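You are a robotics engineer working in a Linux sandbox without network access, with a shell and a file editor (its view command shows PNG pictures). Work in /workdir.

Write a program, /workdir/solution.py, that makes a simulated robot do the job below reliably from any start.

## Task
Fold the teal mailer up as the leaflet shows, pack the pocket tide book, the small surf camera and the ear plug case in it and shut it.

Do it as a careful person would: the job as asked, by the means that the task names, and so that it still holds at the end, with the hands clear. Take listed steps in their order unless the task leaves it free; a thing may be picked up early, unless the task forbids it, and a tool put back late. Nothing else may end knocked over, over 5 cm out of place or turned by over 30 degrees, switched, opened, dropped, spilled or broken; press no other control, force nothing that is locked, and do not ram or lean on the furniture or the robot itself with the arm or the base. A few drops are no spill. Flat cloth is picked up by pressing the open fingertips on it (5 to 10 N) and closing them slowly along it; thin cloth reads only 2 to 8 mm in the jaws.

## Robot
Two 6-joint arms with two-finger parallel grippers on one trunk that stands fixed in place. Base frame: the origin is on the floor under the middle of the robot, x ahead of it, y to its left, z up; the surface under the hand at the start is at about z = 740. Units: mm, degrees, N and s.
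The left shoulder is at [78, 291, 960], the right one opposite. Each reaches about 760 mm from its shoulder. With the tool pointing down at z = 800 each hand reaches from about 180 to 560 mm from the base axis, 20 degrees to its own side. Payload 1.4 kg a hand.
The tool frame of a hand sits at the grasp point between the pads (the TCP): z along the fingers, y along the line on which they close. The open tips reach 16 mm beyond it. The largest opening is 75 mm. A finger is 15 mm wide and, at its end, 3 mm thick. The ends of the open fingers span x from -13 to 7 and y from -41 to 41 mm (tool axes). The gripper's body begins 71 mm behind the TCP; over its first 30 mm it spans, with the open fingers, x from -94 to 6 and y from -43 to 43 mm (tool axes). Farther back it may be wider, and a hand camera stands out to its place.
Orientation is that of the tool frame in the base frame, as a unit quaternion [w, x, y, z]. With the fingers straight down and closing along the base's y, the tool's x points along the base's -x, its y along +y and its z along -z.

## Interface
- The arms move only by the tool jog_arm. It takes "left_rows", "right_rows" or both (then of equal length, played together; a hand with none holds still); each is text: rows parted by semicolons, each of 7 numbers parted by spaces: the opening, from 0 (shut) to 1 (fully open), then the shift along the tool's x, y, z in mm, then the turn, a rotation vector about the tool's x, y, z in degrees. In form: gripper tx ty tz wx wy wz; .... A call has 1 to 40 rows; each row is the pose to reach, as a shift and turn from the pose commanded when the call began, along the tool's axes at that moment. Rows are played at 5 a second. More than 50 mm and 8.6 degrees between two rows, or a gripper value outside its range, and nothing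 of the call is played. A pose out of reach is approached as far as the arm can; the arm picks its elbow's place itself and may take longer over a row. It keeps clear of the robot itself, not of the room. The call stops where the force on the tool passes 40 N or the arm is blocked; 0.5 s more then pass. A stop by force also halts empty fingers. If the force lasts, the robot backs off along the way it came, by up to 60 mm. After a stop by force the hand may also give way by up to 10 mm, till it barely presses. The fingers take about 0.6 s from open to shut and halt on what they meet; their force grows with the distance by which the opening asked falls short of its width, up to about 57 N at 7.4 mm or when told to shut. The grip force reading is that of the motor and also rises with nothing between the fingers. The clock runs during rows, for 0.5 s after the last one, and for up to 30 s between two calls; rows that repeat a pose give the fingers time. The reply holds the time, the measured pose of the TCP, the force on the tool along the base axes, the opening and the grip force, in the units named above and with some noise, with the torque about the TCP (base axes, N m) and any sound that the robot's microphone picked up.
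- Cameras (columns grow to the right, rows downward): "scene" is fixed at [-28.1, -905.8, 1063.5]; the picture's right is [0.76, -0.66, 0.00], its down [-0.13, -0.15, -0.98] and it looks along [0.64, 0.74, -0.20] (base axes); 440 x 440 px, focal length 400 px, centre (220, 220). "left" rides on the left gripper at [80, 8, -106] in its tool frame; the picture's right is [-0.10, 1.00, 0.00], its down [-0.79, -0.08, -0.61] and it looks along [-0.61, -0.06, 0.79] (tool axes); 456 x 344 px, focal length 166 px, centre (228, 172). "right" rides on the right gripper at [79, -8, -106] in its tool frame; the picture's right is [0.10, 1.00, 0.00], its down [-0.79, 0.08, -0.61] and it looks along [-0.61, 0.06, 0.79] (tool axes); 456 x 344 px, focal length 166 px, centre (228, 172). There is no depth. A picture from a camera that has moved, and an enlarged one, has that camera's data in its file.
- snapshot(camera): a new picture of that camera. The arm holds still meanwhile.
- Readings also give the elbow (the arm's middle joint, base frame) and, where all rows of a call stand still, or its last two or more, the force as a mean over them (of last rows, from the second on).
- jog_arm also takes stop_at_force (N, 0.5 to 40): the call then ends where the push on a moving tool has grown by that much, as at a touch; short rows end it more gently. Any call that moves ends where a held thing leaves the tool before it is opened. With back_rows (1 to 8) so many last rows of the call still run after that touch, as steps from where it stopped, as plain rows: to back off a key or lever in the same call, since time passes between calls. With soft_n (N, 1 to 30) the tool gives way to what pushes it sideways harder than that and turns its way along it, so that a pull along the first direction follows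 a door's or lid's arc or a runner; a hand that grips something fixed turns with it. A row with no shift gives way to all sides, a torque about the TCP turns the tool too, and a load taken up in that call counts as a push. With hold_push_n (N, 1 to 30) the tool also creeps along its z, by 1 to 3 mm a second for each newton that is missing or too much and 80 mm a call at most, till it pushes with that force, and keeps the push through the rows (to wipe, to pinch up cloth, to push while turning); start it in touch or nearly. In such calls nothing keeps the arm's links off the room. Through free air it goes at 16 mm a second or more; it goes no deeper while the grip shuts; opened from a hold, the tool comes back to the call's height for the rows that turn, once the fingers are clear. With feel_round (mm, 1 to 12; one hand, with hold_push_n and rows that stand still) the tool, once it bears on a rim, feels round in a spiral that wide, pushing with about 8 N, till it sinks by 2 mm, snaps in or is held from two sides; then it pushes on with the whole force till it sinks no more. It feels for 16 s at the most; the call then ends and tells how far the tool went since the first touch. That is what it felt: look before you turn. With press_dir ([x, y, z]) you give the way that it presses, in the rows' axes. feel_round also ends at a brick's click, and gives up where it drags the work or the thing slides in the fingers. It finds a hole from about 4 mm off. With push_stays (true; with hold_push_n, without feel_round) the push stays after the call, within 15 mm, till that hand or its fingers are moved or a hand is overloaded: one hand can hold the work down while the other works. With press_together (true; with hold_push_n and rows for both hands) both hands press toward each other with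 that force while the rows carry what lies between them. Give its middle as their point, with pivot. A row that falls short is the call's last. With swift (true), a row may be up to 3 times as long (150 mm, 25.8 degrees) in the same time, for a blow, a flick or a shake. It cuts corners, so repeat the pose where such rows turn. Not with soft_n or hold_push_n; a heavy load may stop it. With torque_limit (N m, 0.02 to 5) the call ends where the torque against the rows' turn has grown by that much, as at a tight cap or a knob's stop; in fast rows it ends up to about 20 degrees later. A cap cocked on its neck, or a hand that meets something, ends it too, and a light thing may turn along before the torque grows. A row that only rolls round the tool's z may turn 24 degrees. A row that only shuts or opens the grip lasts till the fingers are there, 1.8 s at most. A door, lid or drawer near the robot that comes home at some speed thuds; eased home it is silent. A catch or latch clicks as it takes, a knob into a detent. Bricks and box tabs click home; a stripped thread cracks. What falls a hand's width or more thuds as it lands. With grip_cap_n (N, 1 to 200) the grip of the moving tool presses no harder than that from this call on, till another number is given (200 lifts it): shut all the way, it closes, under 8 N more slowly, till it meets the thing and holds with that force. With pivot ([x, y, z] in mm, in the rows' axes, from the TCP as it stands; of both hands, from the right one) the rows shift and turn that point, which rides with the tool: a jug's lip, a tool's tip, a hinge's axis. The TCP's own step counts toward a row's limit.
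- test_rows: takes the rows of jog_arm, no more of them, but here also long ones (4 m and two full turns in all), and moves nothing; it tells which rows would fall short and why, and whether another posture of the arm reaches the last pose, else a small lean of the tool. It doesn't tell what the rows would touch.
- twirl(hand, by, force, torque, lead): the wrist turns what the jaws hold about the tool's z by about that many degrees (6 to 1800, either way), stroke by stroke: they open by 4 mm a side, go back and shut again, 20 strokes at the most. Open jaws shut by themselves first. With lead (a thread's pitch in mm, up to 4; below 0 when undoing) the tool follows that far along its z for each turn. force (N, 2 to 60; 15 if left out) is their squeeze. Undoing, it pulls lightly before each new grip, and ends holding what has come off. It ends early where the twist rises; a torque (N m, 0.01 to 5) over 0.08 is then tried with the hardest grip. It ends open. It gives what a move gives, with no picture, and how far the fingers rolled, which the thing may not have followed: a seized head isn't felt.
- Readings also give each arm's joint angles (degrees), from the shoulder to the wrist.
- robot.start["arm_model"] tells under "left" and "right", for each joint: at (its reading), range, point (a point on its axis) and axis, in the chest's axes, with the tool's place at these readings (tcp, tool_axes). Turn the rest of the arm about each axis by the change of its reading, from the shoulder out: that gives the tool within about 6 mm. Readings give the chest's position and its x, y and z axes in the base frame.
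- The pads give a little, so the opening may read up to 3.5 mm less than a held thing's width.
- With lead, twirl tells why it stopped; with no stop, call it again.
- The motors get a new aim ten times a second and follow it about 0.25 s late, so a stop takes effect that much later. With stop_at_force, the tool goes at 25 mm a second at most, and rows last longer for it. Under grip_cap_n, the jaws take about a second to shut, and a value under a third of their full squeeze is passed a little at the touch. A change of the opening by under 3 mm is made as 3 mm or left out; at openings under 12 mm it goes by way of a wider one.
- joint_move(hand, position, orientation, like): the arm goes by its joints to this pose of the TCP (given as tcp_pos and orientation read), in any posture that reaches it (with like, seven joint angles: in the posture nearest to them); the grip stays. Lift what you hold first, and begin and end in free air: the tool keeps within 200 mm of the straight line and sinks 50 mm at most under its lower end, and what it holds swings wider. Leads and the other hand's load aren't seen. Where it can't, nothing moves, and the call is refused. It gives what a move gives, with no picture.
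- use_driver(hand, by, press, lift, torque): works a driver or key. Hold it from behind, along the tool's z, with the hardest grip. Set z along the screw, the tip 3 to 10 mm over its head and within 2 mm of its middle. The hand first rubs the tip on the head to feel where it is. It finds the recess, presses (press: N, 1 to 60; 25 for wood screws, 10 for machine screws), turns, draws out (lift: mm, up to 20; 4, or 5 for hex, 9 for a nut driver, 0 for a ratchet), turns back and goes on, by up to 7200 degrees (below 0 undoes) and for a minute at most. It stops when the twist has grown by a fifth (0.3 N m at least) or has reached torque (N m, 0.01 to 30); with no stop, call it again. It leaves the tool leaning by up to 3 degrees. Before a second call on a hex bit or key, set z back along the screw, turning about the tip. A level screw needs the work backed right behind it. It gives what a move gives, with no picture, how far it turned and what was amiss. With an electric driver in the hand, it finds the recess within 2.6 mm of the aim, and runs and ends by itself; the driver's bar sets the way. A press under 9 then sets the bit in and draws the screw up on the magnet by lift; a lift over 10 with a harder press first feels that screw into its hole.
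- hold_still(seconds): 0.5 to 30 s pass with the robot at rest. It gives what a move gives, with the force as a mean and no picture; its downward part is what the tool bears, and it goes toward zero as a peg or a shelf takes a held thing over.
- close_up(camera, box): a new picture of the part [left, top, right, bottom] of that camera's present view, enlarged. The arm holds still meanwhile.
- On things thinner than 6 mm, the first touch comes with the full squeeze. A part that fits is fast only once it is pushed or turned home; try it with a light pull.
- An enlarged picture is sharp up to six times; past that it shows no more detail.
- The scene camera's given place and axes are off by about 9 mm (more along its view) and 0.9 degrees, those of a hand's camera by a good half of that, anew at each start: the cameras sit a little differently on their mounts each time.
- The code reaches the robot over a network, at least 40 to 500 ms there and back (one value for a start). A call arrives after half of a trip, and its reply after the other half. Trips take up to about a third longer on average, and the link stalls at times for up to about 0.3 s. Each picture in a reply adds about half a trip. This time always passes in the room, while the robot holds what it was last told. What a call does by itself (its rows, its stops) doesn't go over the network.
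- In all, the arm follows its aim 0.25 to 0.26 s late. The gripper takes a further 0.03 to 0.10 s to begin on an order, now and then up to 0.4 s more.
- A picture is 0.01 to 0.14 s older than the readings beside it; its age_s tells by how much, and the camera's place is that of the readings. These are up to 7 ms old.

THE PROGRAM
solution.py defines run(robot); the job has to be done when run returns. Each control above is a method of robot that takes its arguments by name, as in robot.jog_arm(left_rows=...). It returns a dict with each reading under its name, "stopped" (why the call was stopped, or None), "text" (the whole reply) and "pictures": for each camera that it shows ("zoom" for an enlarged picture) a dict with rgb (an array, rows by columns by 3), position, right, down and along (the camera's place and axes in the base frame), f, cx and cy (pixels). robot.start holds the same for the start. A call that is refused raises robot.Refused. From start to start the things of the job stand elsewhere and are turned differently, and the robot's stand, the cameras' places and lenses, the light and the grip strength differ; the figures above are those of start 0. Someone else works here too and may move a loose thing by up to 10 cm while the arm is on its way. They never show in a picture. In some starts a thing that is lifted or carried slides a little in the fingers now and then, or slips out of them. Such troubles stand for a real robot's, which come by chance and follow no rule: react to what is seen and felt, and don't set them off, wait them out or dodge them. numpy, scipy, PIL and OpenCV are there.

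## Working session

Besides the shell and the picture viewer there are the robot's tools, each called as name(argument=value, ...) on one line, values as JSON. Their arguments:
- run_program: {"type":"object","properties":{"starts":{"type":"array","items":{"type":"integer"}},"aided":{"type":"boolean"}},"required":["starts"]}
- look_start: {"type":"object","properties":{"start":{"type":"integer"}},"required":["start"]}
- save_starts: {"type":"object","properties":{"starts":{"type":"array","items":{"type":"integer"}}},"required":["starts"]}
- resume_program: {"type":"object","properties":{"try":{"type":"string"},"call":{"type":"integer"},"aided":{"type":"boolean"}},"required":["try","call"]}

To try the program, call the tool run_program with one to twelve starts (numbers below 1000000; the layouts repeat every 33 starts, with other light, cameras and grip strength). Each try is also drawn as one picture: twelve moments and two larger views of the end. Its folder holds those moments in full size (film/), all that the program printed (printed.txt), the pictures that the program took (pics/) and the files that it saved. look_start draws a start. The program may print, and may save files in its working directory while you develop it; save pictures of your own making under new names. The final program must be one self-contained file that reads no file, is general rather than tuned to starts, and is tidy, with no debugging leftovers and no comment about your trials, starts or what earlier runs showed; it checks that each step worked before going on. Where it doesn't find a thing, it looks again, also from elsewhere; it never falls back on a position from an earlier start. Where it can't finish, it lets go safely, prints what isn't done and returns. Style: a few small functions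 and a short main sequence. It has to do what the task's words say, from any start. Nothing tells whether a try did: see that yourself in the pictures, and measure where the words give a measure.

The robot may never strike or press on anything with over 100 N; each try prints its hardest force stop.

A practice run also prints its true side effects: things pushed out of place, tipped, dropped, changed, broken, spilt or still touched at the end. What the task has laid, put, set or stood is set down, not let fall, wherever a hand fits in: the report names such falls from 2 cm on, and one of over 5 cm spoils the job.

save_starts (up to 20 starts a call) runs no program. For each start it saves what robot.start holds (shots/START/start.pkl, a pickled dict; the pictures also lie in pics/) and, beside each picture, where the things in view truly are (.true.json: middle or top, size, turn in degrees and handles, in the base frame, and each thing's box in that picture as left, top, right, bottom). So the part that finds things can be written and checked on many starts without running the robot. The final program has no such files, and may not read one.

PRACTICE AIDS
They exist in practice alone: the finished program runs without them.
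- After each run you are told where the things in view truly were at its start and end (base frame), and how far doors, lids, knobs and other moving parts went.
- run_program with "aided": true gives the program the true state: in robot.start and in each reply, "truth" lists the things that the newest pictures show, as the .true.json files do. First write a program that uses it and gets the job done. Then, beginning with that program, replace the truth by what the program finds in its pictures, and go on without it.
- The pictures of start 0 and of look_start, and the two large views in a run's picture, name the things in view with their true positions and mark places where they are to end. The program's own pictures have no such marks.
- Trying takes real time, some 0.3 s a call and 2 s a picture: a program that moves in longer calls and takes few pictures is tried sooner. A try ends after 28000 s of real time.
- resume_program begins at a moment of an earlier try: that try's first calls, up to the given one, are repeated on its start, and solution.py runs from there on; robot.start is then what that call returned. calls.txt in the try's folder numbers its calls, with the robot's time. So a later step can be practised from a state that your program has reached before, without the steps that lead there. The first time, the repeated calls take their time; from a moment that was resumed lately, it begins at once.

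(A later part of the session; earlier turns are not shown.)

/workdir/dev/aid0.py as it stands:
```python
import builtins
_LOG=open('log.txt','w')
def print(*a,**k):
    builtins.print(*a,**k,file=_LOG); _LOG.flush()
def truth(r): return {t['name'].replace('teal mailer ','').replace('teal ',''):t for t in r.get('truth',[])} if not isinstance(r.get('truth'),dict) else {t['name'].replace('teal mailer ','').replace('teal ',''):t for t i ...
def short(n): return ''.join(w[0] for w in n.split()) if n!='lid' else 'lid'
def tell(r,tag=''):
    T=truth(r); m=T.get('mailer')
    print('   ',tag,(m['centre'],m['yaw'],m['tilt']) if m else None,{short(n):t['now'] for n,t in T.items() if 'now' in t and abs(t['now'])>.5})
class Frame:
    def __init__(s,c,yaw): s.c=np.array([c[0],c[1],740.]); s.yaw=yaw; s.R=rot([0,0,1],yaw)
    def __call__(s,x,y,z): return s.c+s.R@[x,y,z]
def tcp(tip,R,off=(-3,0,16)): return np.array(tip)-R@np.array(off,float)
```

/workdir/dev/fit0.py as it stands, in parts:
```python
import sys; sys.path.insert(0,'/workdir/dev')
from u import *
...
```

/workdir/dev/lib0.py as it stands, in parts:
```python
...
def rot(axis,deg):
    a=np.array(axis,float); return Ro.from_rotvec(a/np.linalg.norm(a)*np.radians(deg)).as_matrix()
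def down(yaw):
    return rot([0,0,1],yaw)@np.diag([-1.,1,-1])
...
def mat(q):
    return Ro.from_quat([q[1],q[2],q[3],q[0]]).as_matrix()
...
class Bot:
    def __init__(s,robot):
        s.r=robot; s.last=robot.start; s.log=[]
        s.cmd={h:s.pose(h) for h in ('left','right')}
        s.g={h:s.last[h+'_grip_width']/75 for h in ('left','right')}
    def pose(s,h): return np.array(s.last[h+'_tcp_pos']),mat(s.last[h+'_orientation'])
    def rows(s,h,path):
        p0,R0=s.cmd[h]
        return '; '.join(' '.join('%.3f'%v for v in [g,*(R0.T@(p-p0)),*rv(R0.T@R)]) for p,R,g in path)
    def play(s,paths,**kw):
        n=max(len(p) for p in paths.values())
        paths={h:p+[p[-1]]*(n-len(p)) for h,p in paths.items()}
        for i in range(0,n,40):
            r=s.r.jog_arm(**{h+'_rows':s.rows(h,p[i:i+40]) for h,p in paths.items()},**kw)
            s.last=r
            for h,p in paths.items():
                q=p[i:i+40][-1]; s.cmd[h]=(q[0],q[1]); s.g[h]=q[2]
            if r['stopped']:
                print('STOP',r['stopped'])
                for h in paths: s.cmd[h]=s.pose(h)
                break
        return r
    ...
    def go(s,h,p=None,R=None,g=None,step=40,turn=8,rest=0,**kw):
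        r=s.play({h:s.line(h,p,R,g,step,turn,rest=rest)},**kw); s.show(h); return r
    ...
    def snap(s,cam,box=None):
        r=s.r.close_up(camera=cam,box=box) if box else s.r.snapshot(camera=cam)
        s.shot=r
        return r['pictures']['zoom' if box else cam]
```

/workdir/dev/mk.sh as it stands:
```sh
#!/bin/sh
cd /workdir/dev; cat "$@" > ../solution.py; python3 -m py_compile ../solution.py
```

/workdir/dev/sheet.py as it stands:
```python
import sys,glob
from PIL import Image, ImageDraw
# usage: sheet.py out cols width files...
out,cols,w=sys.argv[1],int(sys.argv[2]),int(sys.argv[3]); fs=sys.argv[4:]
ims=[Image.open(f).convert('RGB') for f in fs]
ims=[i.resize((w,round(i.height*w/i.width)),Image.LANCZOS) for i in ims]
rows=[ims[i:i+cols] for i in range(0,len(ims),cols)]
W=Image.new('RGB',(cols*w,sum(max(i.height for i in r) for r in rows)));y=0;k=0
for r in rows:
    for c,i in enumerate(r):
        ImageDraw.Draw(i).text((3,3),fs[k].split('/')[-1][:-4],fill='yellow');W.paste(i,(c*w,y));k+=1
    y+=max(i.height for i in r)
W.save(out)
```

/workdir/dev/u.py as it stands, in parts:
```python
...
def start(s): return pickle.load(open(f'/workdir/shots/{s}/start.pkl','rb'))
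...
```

View /workdir/v/a.png

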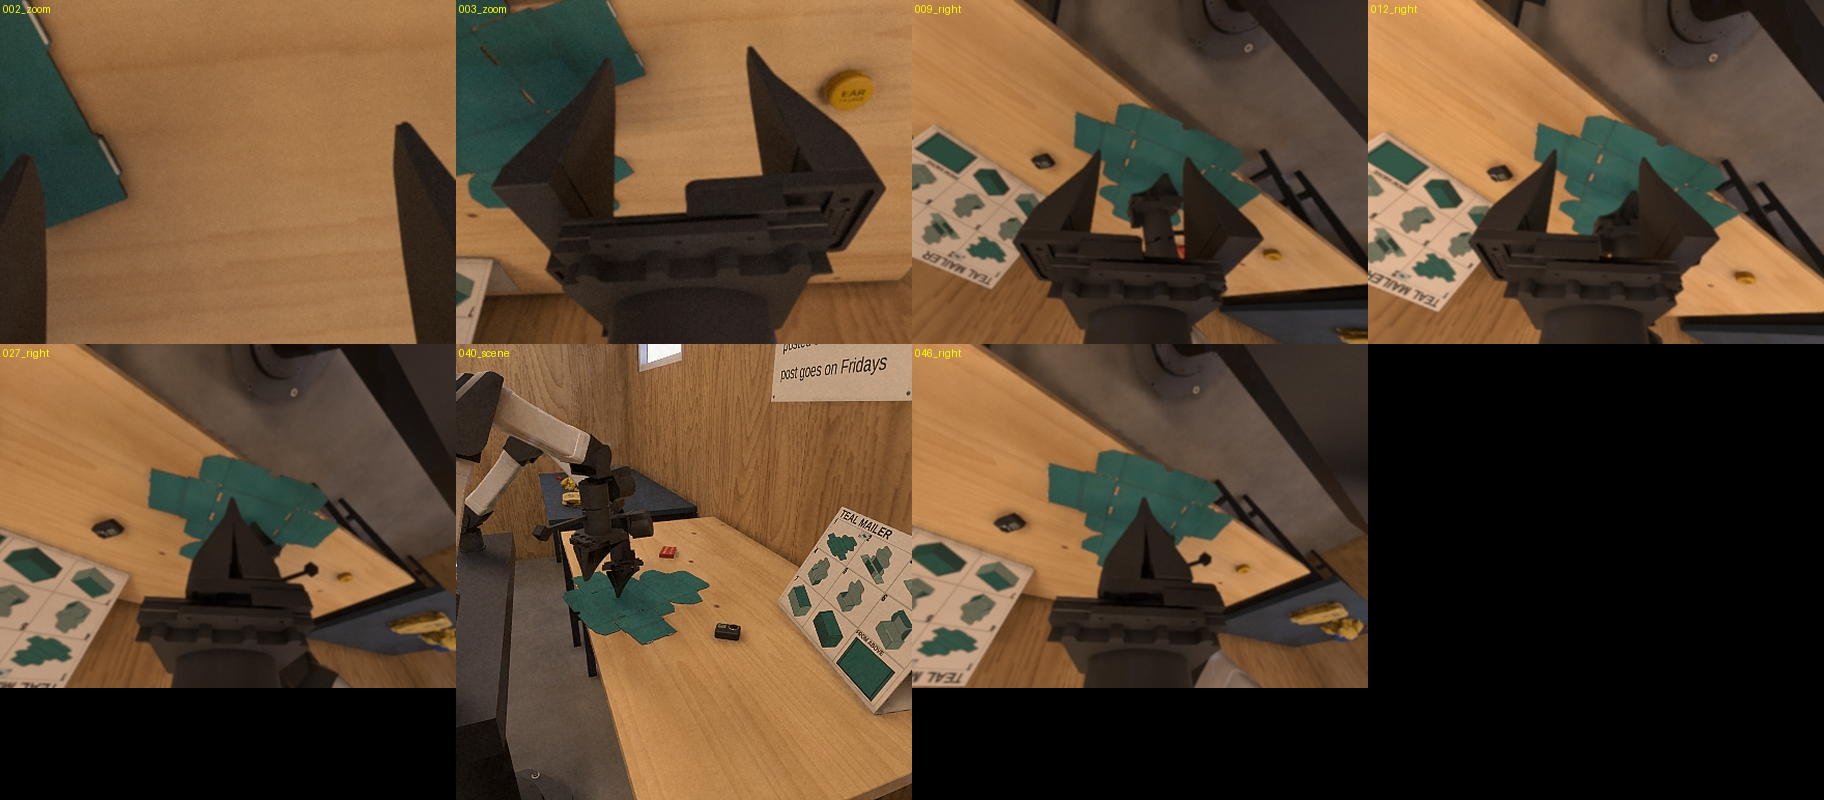

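```bash
cd /workdir; cat >> dev/lib0.py <<'E'
SIDE={'left':1,'right':-1}
LO=np.array([-148,-88,2,-88,2,-118.]); HI=np.array([173,118,175,88,178,118.])
def links(h,q):
    s=SIDE[h]
    R1=rot([0,0,1],-s*q[0]); p2=np.array([60,300*s,960.])+R1@[20,0,0]
    R2=R1@rot([0,1,0],q[1]); p3=p2+R2@[0,0,264]
    R3=R2@rot([0,1,0],q[2]-90); p4=p3+R3@[245,0,60]
    R4=R3@rot([0,1,0],q[3]-90); p5=p4+R4@[0,0,-74]
    R6=R4@rot([1,0,0],s*(q[4]-90))@rot([0,0,1],s*q[5])@np.diag([-1.,1,-1])
    return p2,p3,p4,p5,p5+R6@[44,0,166.3],R6
def ik(h,p,R):
    s=SIDE[h]; w=np.array(p)-R@[44,0,166.3]-[60,300*s,960]
    a=np.arctan2(w[1],w[0]); Q=rot([0,0,1],-np.degrees(a))@R@np.diag([-1.,1,-1])
    b,c,d=Ro.from_matrix(Q).as_euler('YXZ')
    r=np.hypot(w[0],w[1])-20+74*np.sin(b); z=w[2]+74*np.cos(b); L=np.hypot(r,z); f=np.hypot(245,60)
    if L>=264+f: return None
    q2=np.arctan2(r,z)-np.arccos((264**2+L*L-f*f)/(2*264*L))
    e=np.pi-np.arccos((264**2+f*f-L*L)/(2*264*f))+np.arctan2(60,245)
    q=np.degrees([-s*a,q2,e,b-q2-e+np.pi,s*c+np.pi/2,s*d])
    return q
def margin(h,p,R):
    q=ik(h,p,R)
    return -99 if q is None else min((q-LO).min(),(HI-q).min())
E
python3 - <<'E'
import re
s=open('/workdir/dev/lib0.py').read()
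s=s.replace("            s.last=r\n","            s.last=r\n            for l in r['text'].split('\\n'):\n                if not l.startswith(('left_','right_','time','chest','truth')) and 'joints allow' not in l: print('  NOTE',l[:300])\n")
s=s.replace("                print('STOP',r['stopped'])\n","")
open('/workdir/dev/lib0.py','w').write(s)
import sys; sys.path.insert(0,'/workdir/dev')
from lib0 import *; from u import start
for k in (0,7):
  d=start(k)
  for h in SIDE:
    q=np.delete(d[h+'_joint angles'],2); print(q,links(h,q)[4],d[h+'_tcp_pos'],ik(h,d[h+'_tcp_pos'],mat(d[h+'_orientation'])))
MR=rot([0,0,1],-75); RR=MR@rot([1,0,0],45)@down(180)
print(ik('right',[290,21,839],RR), ik('right',[283,50,754],RR))
E
```

```text
[27.9 11.  82.7 85.7 89.2 27.7] [ 298.82  147.78 1022.82] [298.7, 147.5, 1022.9] [27.93 11.03 82.66 85.73 89.14 27.7 ]
[34.7 22.  84.3 73.2 89.3 34.5] [321.49 -86.15 953.31] [321.7, -85.9, 953.6] [34.73 21.97 84.26 73.16 89.31 34.39]
[-37.3   5.   93.8  80.8  91.2 -37. ] [ 249.34  481.89 1004.86] [249.2, 481.6, 1004.7] [-37.28   5.01  93.84  80.83  91.19 -36.94]
[-28.8   5.1  99.1  76.2  91.2 -28.6] [ 271.98 -444.54  981.47] [271.9, -444.7, 981.5] [-28.87   5.12  99.07  76.23  91.14 -28.64]
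[ 72.5   25.56 122.57   3.62 126.61 -42.02] [ 74.85  44.26 116.43  -7.35 127.69 -39.4 ]
```

```bash
cd /workdir; cat > dev/e5.py <<'E'
def run(robot):
    b=Bot(robot)
    b.go('right',[300,-300,900],down(0),g=0)
    def probe(tag,pr,R,d,g=0):
        b.go('right',pr,R,g=g)
        path=[(np.array(pr)+np.array(d)*k*5,R,g) for k in range(1,41)]
        r=robot.test_rows(right_rows=b.rows('right',path)); print(tag,r['text'][:420])
    b.go('left',[330,40,850],down(-90),g=0)
    probe('face to face',[330,-260,850],down(90),[0,1,0])
    b.go('left',[330,40,850],down(0),g=0)
    probe('side by side',[330,-160,850],down(0),[0,1,0])
    RL=rot([1,0,0],-25)@down(0); RR=rot([1,0,0],25)@down(0)
    b.go('left',[330,0,850],RL)
    probe('lean 25',[330,-160,850],RR,[0,1,0])
    RL=rot([1,0,0],-45)@down(0); RR=rot([1,0,0],45)@down(0)
    b.go('left',[330,0,850],RL)
    probe('lean 45',[330,-160,850],RR,[0,1,0])
    r=b.go('right',[330,0,850],step=5)
    b.snap('scene')
    b.go('right',[330,-160,850])
    b.go('left',[300,330,900],down(0))
    probe('trunk',[330,-100,800],down(0),[-1,0,0])
    probe('trunk',[330,-100,780],down(90),[-1,0,0])
E
dev/mk.sh lib0.py aid0.py e5.py
```

```text
(no output)
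```

run_program(starts=[12])

```text
start 12: the program ran to its end; ended at 39 s after 21 calls; force stops 0; side effects: none; picture: runs/008_start12/film.png
truly, at the start (base frame, mm): teal mailer middle [288.0, -13.0, 741.0], turned -73.0 degrees; pocket tide book middle [371.0, 309.0, 748.0], turned 151.0 degrees; teal mailer inside top [291.0, -11.0, 743.0], turned -73.0 degrees; small surf camera middle [359.0, -267.0, 752.0], turned 152.0 degrees; ear plug case middle [289.0, 400.0, 749.0], turned 84.0 degrees; teal mailer front wall middle [206.0, -38.0, 741.0], turned to 0.0 degrees (shut 90.0, open 0.0); teal mailer right outer wall middle [324.0, -130.0, 741.0], turned to -0.0 degrees (shut 90.0, open 0.0); teal mailer right front ear middle [240.0, -144.0, 741.0], turned to -0.0 degrees (shut 90.0, open 0.0); teal mailer back wall middle [369.0, 13.0, 741.0], turned to -0.0 degrees (shut 90.0, open 0.0); teal mailer right wall top middle [334.0, -163.0, 741.0], turned to 0.0 degrees (shut 90.0, open 0.0); teal mailer left lid wing middle [419.0, 136.0, 741.0], turned to 0.0 degrees (shut 90.0, open 0.0); teal mailer right back ear middle [401.0, -94.0, 741.0], turned to 0.0 degrees (shut 90.0, open 0.0); teal mailer left front ear middle [174.0, 69.0, 741.0], turned to -0.0 degrees (shut 90.0, open 0.0); teal mailer left outer wall middle [251.0, 104.0, 741.0], turned to -0.0 degrees (shut 90.0, open 0.0); teal mailer left back ear middle [335.0, 119.0, 741.0], turned to 0.0 degrees (shut 90.0, open 0.0); teal mailer right inner wall middle [344.0, -196.0, 741.0], turned to 0.0 degrees (shut 90.0, open 0.0)
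truly, at the end (base frame, mm): teal mailer middle [288.0, -13.0, 741.0], turned -73.0 degrees; pocket tide book middle [371.0, 309.0, 748.0], turned 151.0 degrees; teal mailer inside top [291.0, -11.0, 743.0], turned -73.0 degrees; small surf camera middle [359.0, -267.0, 752.0], turned 152.0 degrees; ear plug case middle [289.0, 400.0, 749.0], turned 84.0 degrees; teal mailer right outer wall middle [324.0, -130.0, 741.0], turned to -0.0 degrees (shut 90.0, open 0.0); teal mailer right wall top middle [334.0, -163.0, 741.0], turned to 0.0 degrees (shut 90.0, open 0.0); teal mailer right back ear middle [401.0, -94.0, 741.0], turned to 0.0 degrees (shut 90.0, open 0.0); teal mailer right inner wall middle [344.0, -196.0, 741.0], turned to 0.0 degrees (shut 90.0, open 0.0); teal mailer right front ear middle [240.0, -144.0, 741.0], turned to -0.0 degrees (shut 90.0, open 0.0); teal mailer back wall middle [369.0, 13.0, 741.0], turned to -0.0 degrees (shut 90.0, open 0.0); teal mailer front wall middle [206.0, -38.0, 741.0], turned to 0.0 degrees (shut 90.0, open 0.0); teal mailer right lid wing middle [480.0, -60.0, 741.0], turned to 0.0 degrees (shut 90.0, open 0.0); teal mailer lid middle [449.0, 38.0, 741.0], turned to -0.0 degrees (shut 90.0, open 0.0); teal mailer left outer wall middle [251.0, 104.0, 741.0], turned to -0.0 degrees (shut 90.0, open 0.0); teal mailer left back ear middle [335.0, 119.0, 741.0], turned to 0.0 degrees (shut 90.0, open 0.0)
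truly, parts that move: teal mailer front wall turns from 90 (shut) to 0 (open) degrees: 0 at the start, 0 to 0 on the way, 0 at the end; teal mailer right outer wall turns from 90 (shut) to 0 (open) degrees: -0 at the start, -0 to -0 on the way, -0 at the end; teal mailer right front ear turns from 90 (shut) to 0 (open) degrees: -0 at the start, -0 to -0 on the way, -0 at the end; teal mailer back wall turns from 90 (shut) to 0 (open) degrees: -0 at the start, -0 to -0 on the way, -0 at the end; teal mailer right wall top turns from 90 (shut) to 0 (open) degrees: 0 at the start, 0 to 0 on the way, 0 at the end; teal mailer left lid wing turns from 90 (shut) to 0 (open) degrees: 0 at the start, 0 to 0 on the way, 0 at the end; teal mailer right back ear turns from 90 (shut) to 0 (open) degrees: 0 at the start, 0 to 0 on the way, 0 at the end; teal mailer left front ear turns from 90 (shut) to 0 (open) degrees: -0 at the start, -0 to -0 on the way, -0 at the end
```

```bash
cd /workdir; R=$(ls -d runs/* | tail -1); cat $R/log.txt
```

```text
t2.1 r p [ 301.7 -300.6  904.7] err [ 1.7 -0.6  4.7] rerr [-0.8 -0.7 -0.5] F [-0.1, 0.5, 1.1] w 0.0
t5.2 l p [327.2  44.9 853.5] err [-2.8  4.9  3.5] rerr [0.1 0.6 0.5] F [1.9, 0.7, 0.8] w 0.0
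t8.5 r p [ 331.4 -261.3  853.3] err [ 1.4 -1.3  3.3] rerr [ 0.1 -0.4 -0.6] F [2.6, 1.5, 2.0] w 0.0
face to face right hand would fall short: row 14, 15, 16, 17, 18, 19, 20, 21, 22, 23, 24, 25, 26, 27, 28, 29, 30, 31, 32, 33, 34, 35, 36, 37, 38, 39, 40 (row 14: the arm would meet the other arm; short by 4.0 mm and 0.0 degrees; no clear posture reaches the last pose from here; it does with the tool turned by [0.0, -30.0, 0.0] degrees about the base axes)
t12.0 l p [326.8  40.3 844.1] err [-3.2  0.3 -5.9] rerr [ 0.6  1.1 -0.5] F [2.4, -1.3, -0.1] w 0.0
t15.1 r p [ 330.2 -162.   850.5] err [ 0.2 -2.   0.5] rerr [ 0.2 -0.3  0.1] F [-2.9, -0.9, 0.0] w 0.0
side by side right hand would fall short: row 11, 12, 13, 14, 15, 16, 17, 18, 19, 20, 21, 22, 23, 24, 25, 26, 27, 28, 29, 30, 31, 32, 33, 34, 35, 36, 37, 38, 39, 40 (row 11: the arm would meet the other arm; short by 5.0 mm and 0.0 degrees; no clear posture reaches the last pose from here)
t17.0 l p [328.    0.8 844.2] err [-2.   0.8 -5.8] rerr [ 1.3  0.9 -0.1] F [5.3, -2.6, -0.6] w 0.0
t18.6 r p [ 329.6 -160.1  847.4] err [-0.4 -0.1 -2.6] rerr [-0.8  0.9 -0.2] F [3.0, 0.4, 0.1] w 0.0
lean 25 right hand would fall short: row 31, 32, 33, 34, 35, 36, 37, 38, 39, 40 (row 31: the arm would meet the other arm; short by 7.0 mm and 0.0 degrees; no clear posture reaches the last pose from here; it does with the tool turned by [11.0, -10.0, -4.0] degrees about the base axes)
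t20.2 l p [329.6  -0.3 844.5] err [-0.4 -0.3 -5.5] rerr [ 1.   0.4 -0.2] F [4.4, -2.4, -0.8] w 0.0
t21.6 r p [ 331.9 -159.4  852.9] err [1.9 0.6 2.9] rerr [-0.6 -0.4  0.1] F [1.0, 1.0, 0.7] w 0.0
lean 45 every row is in reach
t29.0 r p [327.6  -5.8 851.8] err [-2.4 -5.8  1.8] rerr [-0.1  0.6 -0.2] F [-3.5, -3.3, 1.0] w 0.0
t31.0 r p [ 329.4 -160.6  843.5] err [-0.6 -0.6 -6.5] rerr [-0.8  0.4 -0.3] F [-1.5, 1.5, -0.6] w 0.0
t33.6 l p [299.1 327.6 892.2] err [-0.9 -2.4 -7.8] rerr [-0.3  0.8  0.1] F [-0.4, -1.1, -3.2] w 0.0
t35.6 r p [ 330.7 -101.2  803.1] err [ 0.7 -1.2  3.1] rerr [ 0.8 -0.6  0.1] F [-1.2, -1.1, -0.8] w 0.0
trunk right hand would fall short: row 33, 34, 35, 36, 37, 38, 39, 40 (row 33: the arm would meet the robot's body; short by 6.0 mm and 0.0 degrees; no clear posture reaches the last pose from here)
t39.0 r p [ 329.4 -102.9  777.9] err [-0.6 -2.9 -2.1] rerr [-0.5  0.6 -0.6] F [1.2, 1.3, -0.5] w 0.0
trunk right hand would fall short: row 26, 27, 28, 29, 30, 31, 32, 33, 34, 35, 36, 37, 38, 39, 40 (row 26: the arm would meet the robot's body; short by 8.0 mm and 0.0 degrees; no clear posture reaches the last pose from here)
```

```bash
cd /workdir
cat > dev/e6.py <<'E'
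def run(robot):
    b=Bot(robot); T=truth(robot.start); M=Frame(T['mailer']['centre'],T['mailer']['yaw'])
    RH=rot([1,0,0],30)@down(0)
    b.go('right',tcp(M(0,0,60),RH),RH,g=0)
    b.go('right',tcp(M(0,0,-15),RH),step=15)
    low=(0,39,16)
    for lean in (45,65):
        RR=rot([0,0,1],M.yaw-180)@rot([1,0,0],-lean)@down(0)
        b.go('left',tcp(M(30,-140,50),RR,low),RR,g=1)
        b.go('left',tcp(M(30,-140,-10),RR,low),step=15,rest=2)
        b.snap('left');tell(b.shot)
        b.go('left',tcp(M(30,-104,-8),RR,low),step=8,rest=2)
        b.snap('left',[160,100,320,220]);tell(b.shot)
        for y,z in [(-104,2),(-104,10),(-102,18),(-100,26)]:
            tell(b.go('left',tcp(M(30,y,z),RR,low),step=4,rest=1))
        b.snap('left');tell(b.shot)
        tell(b.go('left',tcp(M(30,-140,30),RR,low),step=15,rest=1),'released')
E
dev/mk.sh lib0.py aid0.py e6.py
```

```text
(no output)
```

run_program(starts=[18], aided=true)

```text
start 18: the program ran to its end; ended at 30 s after 24 calls; force stops 0; side effects: lost mailer is still touched; picture: runs/009_start18/film.png
truly, at the start (base frame, mm): teal mailer middle [433.0, 79.0, 741.0], turned 175.0 degrees; pocket tide book middle [633.0, 312.0, 748.0], turned 135.0 degrees; teal mailer inside top [432.0, 75.0, 743.0], turned 175.0 degrees; small surf camera middle [420.0, -291.0, 752.0], turned 172.0 degrees; ear plug case middle [297.0, 305.0, 749.0], turned -176.0 degrees; teal mailer right back ear middle [315.0, 4.0, 741.0], turned to 0.0 degrees (shut 90.0, open 0.0); teal mailer right lid wing middle [316.0, -82.0, 741.0], turned to 0.0 degrees (shut 90.0, open 0.0); teal mailer right wall top middle [276.0, 92.0, 741.0], turned to -0.0 degrees (shut 90.0, open 0.0); teal mailer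 right inner wall middle [242.0, 95.0, 741.0], turned to -0.0 degrees (shut 90.0, open 0.0); teal mailer right outer wall middle [311.0, 89.0, 741.0], turned to -0.0 degrees (shut 90.0, open 0.0); teal mailer right front ear middle [329.0, 172.0, 741.0], turned to -0.0 degrees (shut 90.0, open 0.0); teal mailer back wall middle [426.0, -7.0, 741.0], turned to -0.0 degrees (shut 90.0, open 0.0); teal mailer lid middle [418.0, -90.0, 741.0], turned to -0.0 degrees (shut 90.0, open 0.0); teal mailer front wall middle [440.0, 164.0, 741.0], turned to 0.0 degrees (shut 90.0, open 0.0); teal mailer tuck flap middle [412.0, -170.0, 741.0], turned to -0.0 degrees (shut 90.0, open 0.0); teal mailer left lid wing middle [521.0, -99.0, 741.0], turned to 0.0 degrees (shut 90.0, open 0.0)
truly, at the end (base frame, mm): teal mailer middle [433.0, 74.0, 741.0], turned 177.0 degrees; pocket tide book middle [633.0, 312.0, 748.0], turned 135.0 degrees; teal mailer inside top [433.0, 70.0, 743.0], turned 177.0 degrees; small surf camera middle [420.0, -291.0, 752.0], turned 172.0 degrees; ear plug case middle [297.0, 305.0, 749.0], turned -176.0 degrees; teal mailer front wall middle [438.0, 159.0, 742.0], turned to 0.2 degrees (shut 90.0, open 0.0); teal mailer back wall middle [429.0, -12.0, 741.0], turned to -0.0 degrees (shut 90.0, open 0.0); teal mailer right outer wall middle [311.0, 81.0, 741.0], turned to 0.0 degrees (shut 90.0, open 0.0); teal mailer right front ear middle [327.0, 164.0, 742.0], turned to 0.0 degrees (shut 90.0, open 0.0); teal mailer left outer wall middle [556.0, 67.0, 741.0], turned to 0.0 degrees (shut 90.0, open 0.0); teal mailer right back ear middle [318.0, -4.0, 742.0], turned to 0.0 degrees (shut 90.0, open 0.0); teal mailer left front ear middle [549.0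, 152.0, 742.0], turned to 0.0 degrees (shut 90.0, open 0.0); teal mailer left back ear middle [540.0, -16.0, 742.0], turned to 0.0 degrees (shut 90.0, open 0.0); teal mailer right wall top middle [276.0, 83.0, 742.0], turned to -0.0 degrees (shut 90.0, open 0.0); teal mailer left wall top middle [591.0, 65.0, 742.0], turned to -0.0 degrees (shut 90.0, open 0.0); teal mailer lid middle [424.0, -95.0, 742.0], turned to 0.0 degrees (shut 90.0, open 0.0)
truly, parts that move: teal mailer right back ear turns from 90 (shut) to 0 (open) degrees: 0 at the start, 0 to 0 on the way, 0 at the end; teal mailer right lid wing turns from 90 (shut) to 0 (open) degrees: 0 at the start, 0 to 0 on the way, 0 at the end; teal mailer right wall top turns from 90 (shut) to 0 (open) degrees: -0 at the start, -0 to -0 on the way, -0 at the end; teal mailer right inner wall turns from 90 (shut) to 0 (open) degrees: -0 at the start, -0 to -0 on the way, -0 at the end; teal mailer right outer wall turns from 90 (shut) to 0 (open) degrees: -0 at the start, -0 to -0 on the way, 0 at the end; teal mailer right front ear turns from 90 (shut) to 0 (open) degrees: -0 at the start, -0 to -0 on the way, 0 at the end; teal mailer back wall turns from 90 (shut) to 0 (open) degrees: -0 at the start, -0 to -0 on the way, -0 at the end; teal mailer lid turns from 90 (shut) to 0 (open) degrees: -0 at the start, -0 to -0 on the way, 0 at the end
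```

```bash
cd /workdir; R=$(ls -d runs/* | tail -1); cat $R/log.txt;  python3 dev/sheet.py v/a.png 3 456 $(ls $R/pics/*.png | grep -v 000_)
```

```text
t2.0 r p [425.2  70.3 817.9] err [-4.8 -0.7  4. ] rerr [-0.9  0.5 -0.2] F [-5.2, -3.1, 0.9] w 0.0
t3.6 r p [432.7  76.1 755.1] err [ 2.7  5.1 16.2] rerr [ 0.4 -0.7 -0.2] F [-2.1, -1.7, 3.7] w 0.0
t5.5 l p [407.7 203.6 831.2] err [-6.2 -1.3  2.3] rerr [0.7 0.8 0.1] F [-5.0, -0.9, 0.7] w 75.0
t7.4 l p [416.1 204.9 781.3] err [ 2.2  0.  12.4] rerr [ 0.5 -0.4  0.3] F [-0.8, 0.2, 6.2] w 74.9
     ([433.0, 80.0, 741.0], 175.0, 0) {}
t9.6 l p [419.7 183.2 780.7] err [ 8.9 14.2  9.8] rerr [ 2.  -1.   1.2] F [1.6, 5.7, 6.1] w 74.9
     ([433.0, 80.0, 741.0], 175.0, 0) {}
t11.3 l p [415.7 178.2 781.1] err [4.9 9.2 0.2] rerr [ 1.7 -0.5  0.7] F [3.0, 2.1, 1.0] w 75.0
     ([433.0, 79.0, 741.0], 175.0, 0) {}
t12.5 l p [414.2 177.5 781.5] err [ 3.4  8.5 -7.4] rerr [ 1.6 -0.3  0.6] F [2.7, 3.6, -1.1] w 75.0
     ([433.0, 78.0, 741.0], 176.0, 0) {}
t14.0 l p [412.2 170.  788.5] err [ 1.6  3.  -8.4] rerr [ 1.  -0.4 -0.2] F [2.8, 0.5, -1.4] w 75.0
     ([433.0, 78.0, 741.0], 176.0, 0) {}
t15.4 l p [412.1 169.2 795.8] err [ 1.7  4.2 -9.1] rerr [ 1.  -0.4 -0.1] F [2.2, 0.7, -2.0] w 75.0
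     ([433.0, 78.0, 741.0], 176.0, 0) {}
     ([433.0, 78.0, 741.0], 176.0, 0) {}
t17.1 l p [412.5 204.8 806.2] err [-1.4 -0.1 -2.7] rerr [ 0.8 -0.1 -0. ] F [-2.4, -1.0, -0.2] w 75.0
    released ([433.0, 78.0, 741.0], 176.0, 0) {}
t18.3 l p [414.1 218.7 833.3] err [-1.  -0.4  1.2] rerr [ 0.9 -0.4 -0.3] F [-3.5, -2.3, 0.9] w 75.0
t20.2 l p [413.1 218.5 786.8] err [-2.  -0.6 14.7] rerr [-0.   1.1  0.3] F [-4.2, -1.0, 6.1] w 74.7
     ([433.0, 78.0, 741.0], 176.0, 0) {}
t22.5 l p [418.2 195.3 786.5] err [ 6.2 12.1 12.4] rerr [0.5 0.7 1.9] F [2.0, 7.9, 6.4] w 74.9
     ([433.0, 78.0, 741.0], 176.0, 0) {}
t24.2 l p [413.6 189.7 786.9] err [1.6 6.5 2.8] rerr [0.1 1.4 1.5] F [2.8, 3.2, 1.0] w 74.9
     ([433.0, 75.0, 741.0], 177.0, 0) {}
t25.4 l p [411.4 188.9 787.6] err [-0.6  5.7 -4.5] rerr [0.1 1.5 1.2] F [2.8, 4.1, -0.2] w 75.0
     ([433.0, 74.0, 741.0], 177.0, 0) {}
t26.9 l p [409.4 183.  792.7] err [-2.4  1.7 -7.4] rerr [0.7 0.7 0. ] F [2.0, 1.2, -1.5] w 75.0
     ([433.0, 74.0, 741.0], 177.0, 0) {}
t28.3 l p [411.  182.  800.3] err [-0.7  2.7 -7.8] rerr [ 0.8  0.  -0.1] F [3.4, 2.0, -2.8] w 75.0
     ([433.0, 74.0, 741.0], 177.0, 0) {}
     ([433.0, 74.0, 741.0], 177.0, 0) {}
t30.0 l p [416.7 216.7 816.1] err [ 1.6 -2.4  4. ] rerr [-0.2 -0.8  0.3] F [-3.3, -2.1, 1.0] w 75.0
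    released ([433.0, 74.0, 741.0], 177.0, 0) {}
```

View /workdir/v/a.png

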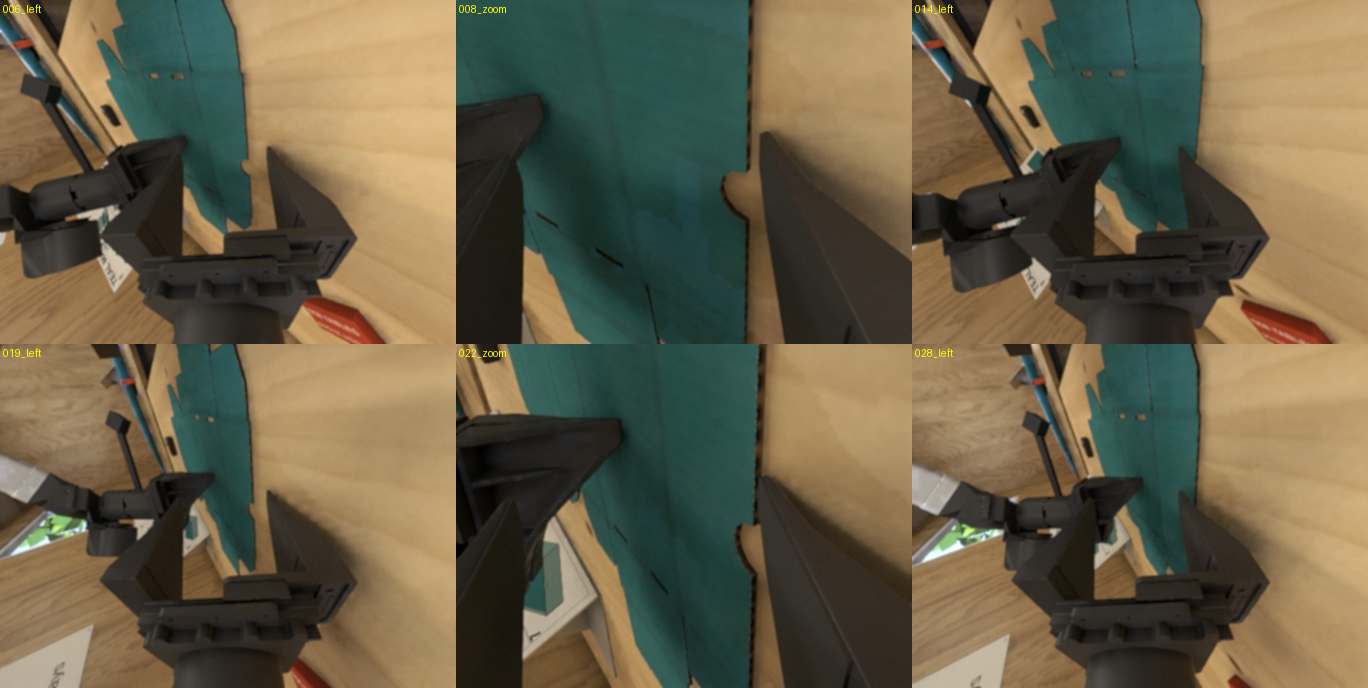

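```bash
cd /workdir; cat > dev/e6.py <<'E'
def run(robot):
    b=Bot(robot); T=truth(robot.start); M=Frame(T['mailer']['centre'],T['mailer']['yaw'])
    RH=rot([1,0,0],30)@down(0)
    b.go('right',tcp(M(20,10,60),RH),RH,g=0)
    b.go('right',tcp(M(20,10,-5),RH),step=15)
    b.go('right',tcp(M(20,4,-35),RH),step=15)
    low=(0,39,16)
    for lean in (68,45,20):
        RR=rot([0,0,1],M.yaw-180)@rot([1,0,0],-lean)@down(0)
        b.go('left',tcp(M(30,-140,50),RR,low),RR,g=1)
        b.go('left',tcp(M(30,-140,-5),RR,low),step=15,rest=2)
        tell(b.go('left',tcp(M(30,-92,-5),RR,low),step=8,rest=2))
        b.snap('left',[200,110,320,200])
        for y,z in [(-92,4),(-92,12),(-92,20),(-90,28),(-86,36)]:
            tell(b.go('left',tcp(M(30,y,z),RR,low),step=3,rest=1))
        b.snap('left')
        tell(b.go('left',tcp(M(30,-140,40),RR,low),step=15,rest=1),'released')
E
dev/mk.sh lib0.py aid0.py e6.py
```

```text
(no output)
```

run_program(starts=[18], aided=true)

```text
start 18: the program ran to its end; ended at 51 s after 36 calls; force stops 0; side effects: lost mailer is still touched; picture: runs/010_start18/film.png
truly, at the start (base frame, mm): teal mailer middle [433.0, 79.0, 741.0], turned 175.0 degrees; pocket tide book middle [633.0, 312.0, 748.0], turned 135.0 degrees; teal mailer inside top [432.0, 75.0, 743.0], turned 175.0 degrees; small surf camera middle [420.0, -291.0, 752.0], turned 172.0 degrees; ear plug case middle [297.0, 305.0, 749.0], turned -176.0 degrees; teal mailer right back ear middle [315.0, 4.0, 741.0], turned to 0.0 degrees (shut 90.0, open 0.0); teal mailer right lid wing middle [316.0, -82.0, 741.0], turned to 0.0 degrees (shut 90.0, open 0.0); teal mailer right wall top middle [276.0, 92.0, 741.0], turned to -0.0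 degrees (shut 90.0, open 0.0); teal mailer right inner wall middle [242.0, 95.0, 741.0], turned to -0.0 degrees (shut 90.0, open 0.0); teal mailer right outer wall middle [311.0, 89.0, 741.0], turned to -0.0 degrees (shut 90.0, open 0.0); teal mailer right front ear middle [329.0, 172.0, 741.0], turned to -0.0 degrees (shut 90.0, open 0.0); teal mailer back wall middle [426.0, -7.0, 741.0], turned to -0.0 degrees (shut 90.0, open 0.0); teal mailer lid middle [418.0, -90.0, 741.0], turned to -0.0 degrees (shut 90.0, open 0.0); teal mailer front wall middle [440.0, 164.0, 741.0], turned to 0.0 degrees (shut 90.0, open 0.0); teal mailer tuck flap middle [412.0, -170.0, 741.0], turned to -0.0 degrees (shut 90.0, open 0.0); teal mailer left lid wing middle [521.0, -99.0, 741.0], turned to 0.0 degrees (shut 90.0, open 0.0)
truly, at the end (base frame, mm): teal mailer middle [437.0, 76.0, 741.0], turned 176.0 degrees; pocket tide book middle [633.0, 312.0, 748.0], turned 135.0 degrees; teal mailer inside top [436.0, 72.0, 743.0], turned 176.0 degrees; small surf camera middle [420.0, -291.0, 752.0], turned 172.0 degrees; ear plug case middle [297.0, 305.0, 749.0], turned -176.0 degrees; teal mailer front wall middle [443.0, 161.0, 742.0], turned to 1.0 degrees (shut 90.0, open 0.0); teal mailer back wall middle [431.0, -9.0, 741.0], turned to 0.0 degrees (shut 90.0, open 0.0); teal mailer right outer wall middle [314.0, 85.0, 741.0], turned to 0.0 degrees (shut 90.0, open 0.0); teal mailer right front ear middle [331.0, 168.0, 742.0], turned to 0.0 degrees (shut 90.0, open 0.0); teal mailer right back ear middle [320.0, 0.0, 742.0], turned to 0.0 degrees (shut 90.0, open 0.0); teal mailer right wall top middle [280.0, 87.0, 742.0], turned to 0.0 degrees (shut 90.0, open 0.0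); teal mailer left outer wall middle [559.0, 68.0, 742.0], turned to 0.1 degrees (shut 90.0, open 0.0); teal mailer left front ear middle [553.0, 152.0, 742.0], turned to 0.0 degrees (shut 90.0, open 0.0); teal mailer left back ear middle [542.0, -15.0, 742.0], turned to 0.1 degrees (shut 90.0, open 0.0); teal mailer right inner wall middle [246.0, 90.0, 742.0], turned to 0.0 degrees (shut 90.0, open 0.0); teal mailer lid middle [425.0, -93.0, 742.0], turned to -0.0 degrees (shut 90.0, open 0.0)
truly, parts that move: teal mailer right back ear turns from 90 (shut) to 0 (open) degrees: 0 at the start, 0 to 0 on the way, 0 at the end; teal mailer right lid wing turns from 90 (shut) to 0 (open) degrees: 0 at the start, 0 to 0 on the way, 0 at the end; teal mailer right wall top turns from 90 (shut) to 0 (open) degrees: -0 at the start, -0 to -0 on the way, 0 at the end; teal mailer right inner wall turns from 90 (shut) to 0 (open) degrees: -0 at the start, -0 to -0 on the way, 0 at the end; teal mailer right outer wall turns from 90 (shut) to 0 (open) degrees: -0 at the start, -0 to 0.1 on the way, 0 at the end; teal mailer right front ear turns from 90 (shut) to 0 (open) degrees: -0 at the start, -0 to -0 on the way, 0 at the end; teal mailer back wall turns from 90 (shut) to 0 (open) degrees: -0 at the start, -0 to -0 on the way, 0 at the end; teal mailer lid turns from 90 (shut) to 0 (open) degrees: -0 at the start, -0 to -0 on the way, -0 at the end
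```

```bash
cd /workdir; R=$(ls -d runs/* | tail -1); cat $R/log.txt;  python3 dev/sheet.py v/a.png 3 456 $(ls $R/pics/*.png | grep -v 000_)
```

```text
t2.1 r p [405.4  62.7 817.7] err [-3.8 -0.1  3.8] rerr [-0.6  0.2 -0.2] F [-7.6, -3.8, 0.8] w 0.0
t3.7 r p [410.4  66.3 757.1] err [1.2 3.5 8.2] rerr [ 0.  -0.4 -0.1] F [1.2, 0.8, 1.6] w 0.0
t5.0 r p [415.3  77.7 752.8] err [ 5.6  8.9 33.9] rerr [ 3.2 -0.6  0.5] F [-3.7, -4.1, 10.1] w 0.0
t7.4 l p [414.8 220.4 834.1] err [-0.5 -0.9  1.9] rerr [ 1.  -0.5 -0.4] F [-4.3, -3.3, 2.0] w 75.0
t9.3 l p [412.9 220.7 787.5] err [-2.4 -0.6 10.3] rerr [ 0.2  1.1 -0.1] F [-2.9, -1.8, 3.6] w 74.9
t11.8 l p [419.6 191.3 787. ] err [ 8.4 17.8  9.8] rerr [0.6 0.4 2.6] F [2.7, 9.2, 5.3] w 74.9
     ([436.0, 76.0, 741.0], 176.0, 0) {}
t13.4 l p [416.3 190.6 787.5] err [ 5.1 17.1  1.3] rerr [1.  0.9 2.3] F [3.6, 9.6, 2.8] w 75.0
     ([436.0, 75.0, 741.0], 176.0, 0) {}
t14.9 l p [414.8 190.1 788. ] err [ 3.6 16.6 -6.2] rerr [1.8 0.6 1.7] F [2.4, 7.9, 0.1] w 75.0
     ([436.0, 75.0, 741.0], 176.0, 0) {}
t16.3 l p [413.4 189.4 789.1] err [  2.2  15.9 -13.1] rerr [2.7 0.2 1. ] F [2.7, 7.4, -2.1] w 75.0
     ([436.0, 75.0, 741.0], 176.0, 0) {}
t17.8 l p [412.7 188.4 793.7] err [  1.7  16.9 -16.5] rerr [ 3.2 -0.4  0.7] F [3.3, 7.7, -2.4] w 75.0
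     ([436.0, 75.0, 741.0], 176.0, 0) {'fw': 4.5}
t19.3 l p [412.2 187.1 798.3] err [  1.6  19.6 -19.9] rerr [ 4.  -0.9  0.2] F [3.4, 8.6, -2.9] w 75.0
     ([436.0, 75.0, 741.0], 176.0, 0) {'fw': 8.7}
t21.1 l p [415.8 220.5 824.3] err [ 0.5 -0.8  2.1] rerr [ 0.4 -0.6 -0.2] F [-3.1, -1.9, 1.2] w 75.0
    released ([436.0, 75.0, 741.0], 176.0, 0) {}
t22.4 l p [413.2 204.8 826.6] err [-0.7 -0.1 -2.3] rerr [-0.8  0.8  0.2] F [3.5, 1.2, -1.2] w 75.0
t24.2 l p [415.9 204.8 781.9] err [ 2.  -0.1  8. ] rerr [-0.6 -0.5  0.2] F [0.1, 0.8, 4.1] w 74.9
t26.7 l p [420.3 174.1 780.7] err [10.6 17.   6.8] rerr [ 1.7 -1.1  1.8] F [3.9, 6.5, 5.1] w 75.0
     ([437.0, 76.0, 741.0], 176.0, 0) {}
t28.3 l p [420.2 173.9 781. ] err [10.5 16.8 -1.9] rerr [ 1.9 -1.2  1.7] F [3.8, 6.6, 2.4] w 75.0
     ([437.0, 76.0, 741.0], 176.0, 0) {}
t29.8 l p [417.1 173.6 781.2] err [ 7.4 16.5 -9.7] rerr [ 2.6 -1.   1.4] F [2.8, 5.2, -0.2] w 75.0
     ([437.0, 76.0, 741.0], 176.0, 0) {}
t31.2 l p [410.7 159.9 789.2] err [ 1.   2.8 -9.7] rerr [ 1.  -0.3 -0.1] F [2.2, -1.1, -1.0] w 75.0
     ([437.0, 76.0, 741.0], 176.0, 0) {}
t32.7 l p [410.8 159.  797.5] err [ 1.3  3.9 -9.4] rerr [ 1.  -0.3  0.2] F [1.7, -0.5, -1.5] w 75.0
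     ([437.0, 76.0, 741.0], 176.0, 0) {}
t34.1 l p [410.1 155.  805.3] err [ 0.9  3.9 -9.6] rerr [ 1.2 -0.1  0.1] F [1.6, 1.2, -2.1] w 75.0
     ([437.0, 76.0, 741.0], 176.0, 0) {}
t36.0 l p [414.2 205.3 819.5] err [0.3 0.4 0.6] rerr [ 0.8 -0.5  0.2] F [-3.2, -0.7, -0.3] w 75.0
    released ([437.0, 76.0, 741.0], 176.0, 0) {}
t37.5 l p [409.9 190.3 814.3] err [-2.7  0.3 -4.1] rerr [-0.5  1.  -0.3] F [4.0, 0.3, -1.1] w 75.0
t39.3 l p [415.2 189.2 769.9] err [ 2.6 -0.8  6.5] rerr [-0.7 -0.8 -0.3] F [0.0, 0.0, 1.0] w 75.0
t41.8 l p [411.  161.  767.4] err [ 2.6 18.8  4. ] rerr [ 2.8 -0.8  0.7] F [-2.5, 5.0, 4.7] w 75.0
     ([437.0, 76.0, 741.0], 176.0, 0) {}
t43.4 l p [410.9 160.9 767.6] err [ 2.5 18.7 -4.8] rerr [ 3.  -0.8  0.6] F [-1.6, 3.7, 0.3] w 75.0
     ([437.0, 76.0, 741.0], 176.0, 0) {}
t44.9 l p [411.  160.8 769.4] err [  2.6  18.6 -11. ] rerr [ 3.2 -0.4  0.6] F [0.0, 5.0, -1.6] w 75.0
     ([437.0, 76.0, 741.0], 176.0, 0) {'fw': 1.6}
t46.3 l p [405.3 147.7 778.3] err [ -3.1   5.5 -10.1] rerr [ 1.2  0.3 -0.4] F [-0.6, 0.3, -0.8] w 75.0
     ([437.0, 76.0, 741.0], 176.0, 0) {'fw': 1.1}
t47.8 l p [406.4 146.1 785.4] err [ -1.8   5.9 -11. ] rerr [ 1.2  0.4 -0.1] F [0.7, 1.8, -1.7] w 75.0
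     ([437.0, 76.0, 741.0], 176.0, 0) {'fw': 1.1}
t49.2 l p [406.  142.3 793.6] err [ -1.9   6.1 -10.8] rerr [ 1.1  0.5 -0.1] F [0.2, 0.7, -1.6] w 75.0
     ([437.0, 76.0, 741.0], 176.0, 0) {'fw': 1.0}
t51.1 l p [413.8 190.5 801.9] err [ 1.2  0.5 -6.5] rerr [0.8 0.1 0.3] F [0.7, -0.8, -1.2] w 75.0
    released ([437.0, 76.0, 741.0], 176.0, 0) {'fw': 1.0}
```

View /workdir/v/a.png

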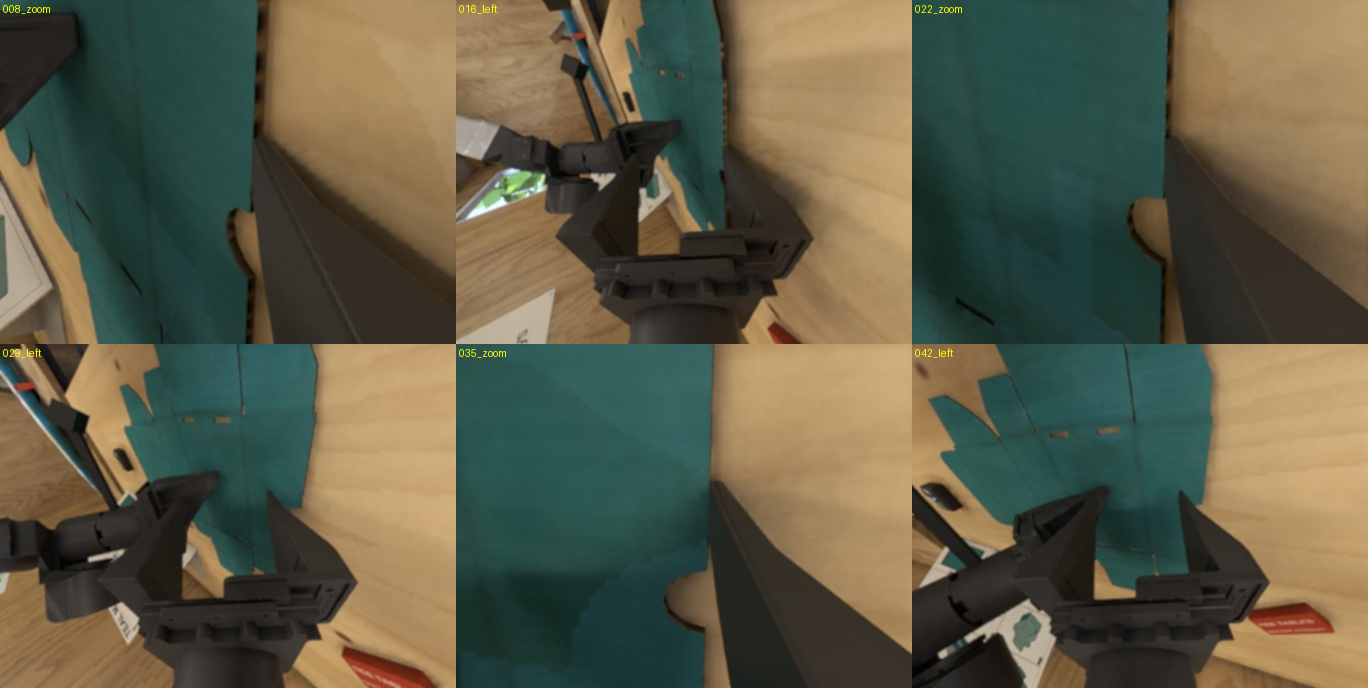

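```bash
cd /workdir
cat > dev/e6.py <<'E'
def run(robot):
    b=Bot(robot); T=truth(robot.start); M=Frame(T['mailer']['centre'],T['mailer']['yaw'])
    RH=rot([1,0,0],30)@down(0)
    b.go('right',tcp(M(20,20,60),RH),RH,g=0)
    b.go('right',tcp(M(20,20,-5),RH),step=15)
    b.go('right',tcp(M(20,14,-35),RH),step=15)
    low=(0,39,16)
    O=lambda lean: rot([0,0,1],M.yaw-180)@rot([1,0,0],-lean)@down(0)
    RR=O(68)
    b.go('left',tcp(M(30,-140,50),RR,low),RR,g=1)
    b.go('left',tcp(M(30,-140,-5),RR,low),step=15,rest=2)
    tell(b.go('left',tcp(M(30,-92,-5),RR,low),step=8,rest=2))
    tell(b.go('left',tcp(M(30,-92,20),RR,low),step=8,rest=2))
    for a in (10,20,30,40):
        Q=rot([1,0,0],-a); d=Q@[0,-40,20]; RR=O(68-a)
        tell(b.go('left',tcp(M(30,-52+d[1],d[2]),RR,low),RR,step=3,rest=1))
    b.snap('left')
    tell(b.go('left',tcp(M(30,-140,70),RR,low),step=15,rest=4),'released')
    RR=O(45)
    b.go('left',tcp(M(30,-140,0),RR),RR,g=0,step=15,rest=3)
    tell(b.go('left',tcp(M(30,-95,5),RR),step=15))
    for a in (50,70,90,110,130):
        t=np.radians(a)
        for u in (min(a,60),a): r=b.go('left',tcp(M(30,-52-42*np.cos(np.radians(u)),42*np.sin(np.radians(u))+3),RR),step=6,rest=1)
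        tell(r,a)
        tell(b.go('left',tcp(M(30,-115,25),RR),step=15,rest=3),'released')
    tell(robot.hold_still(seconds=5),'5s')
    tell(robot.hold_still(seconds=25),'30s')
    b.snap('left')
E
dev/mk.sh lib0.py aid0.py e6.py
```

```text
(no output)
```

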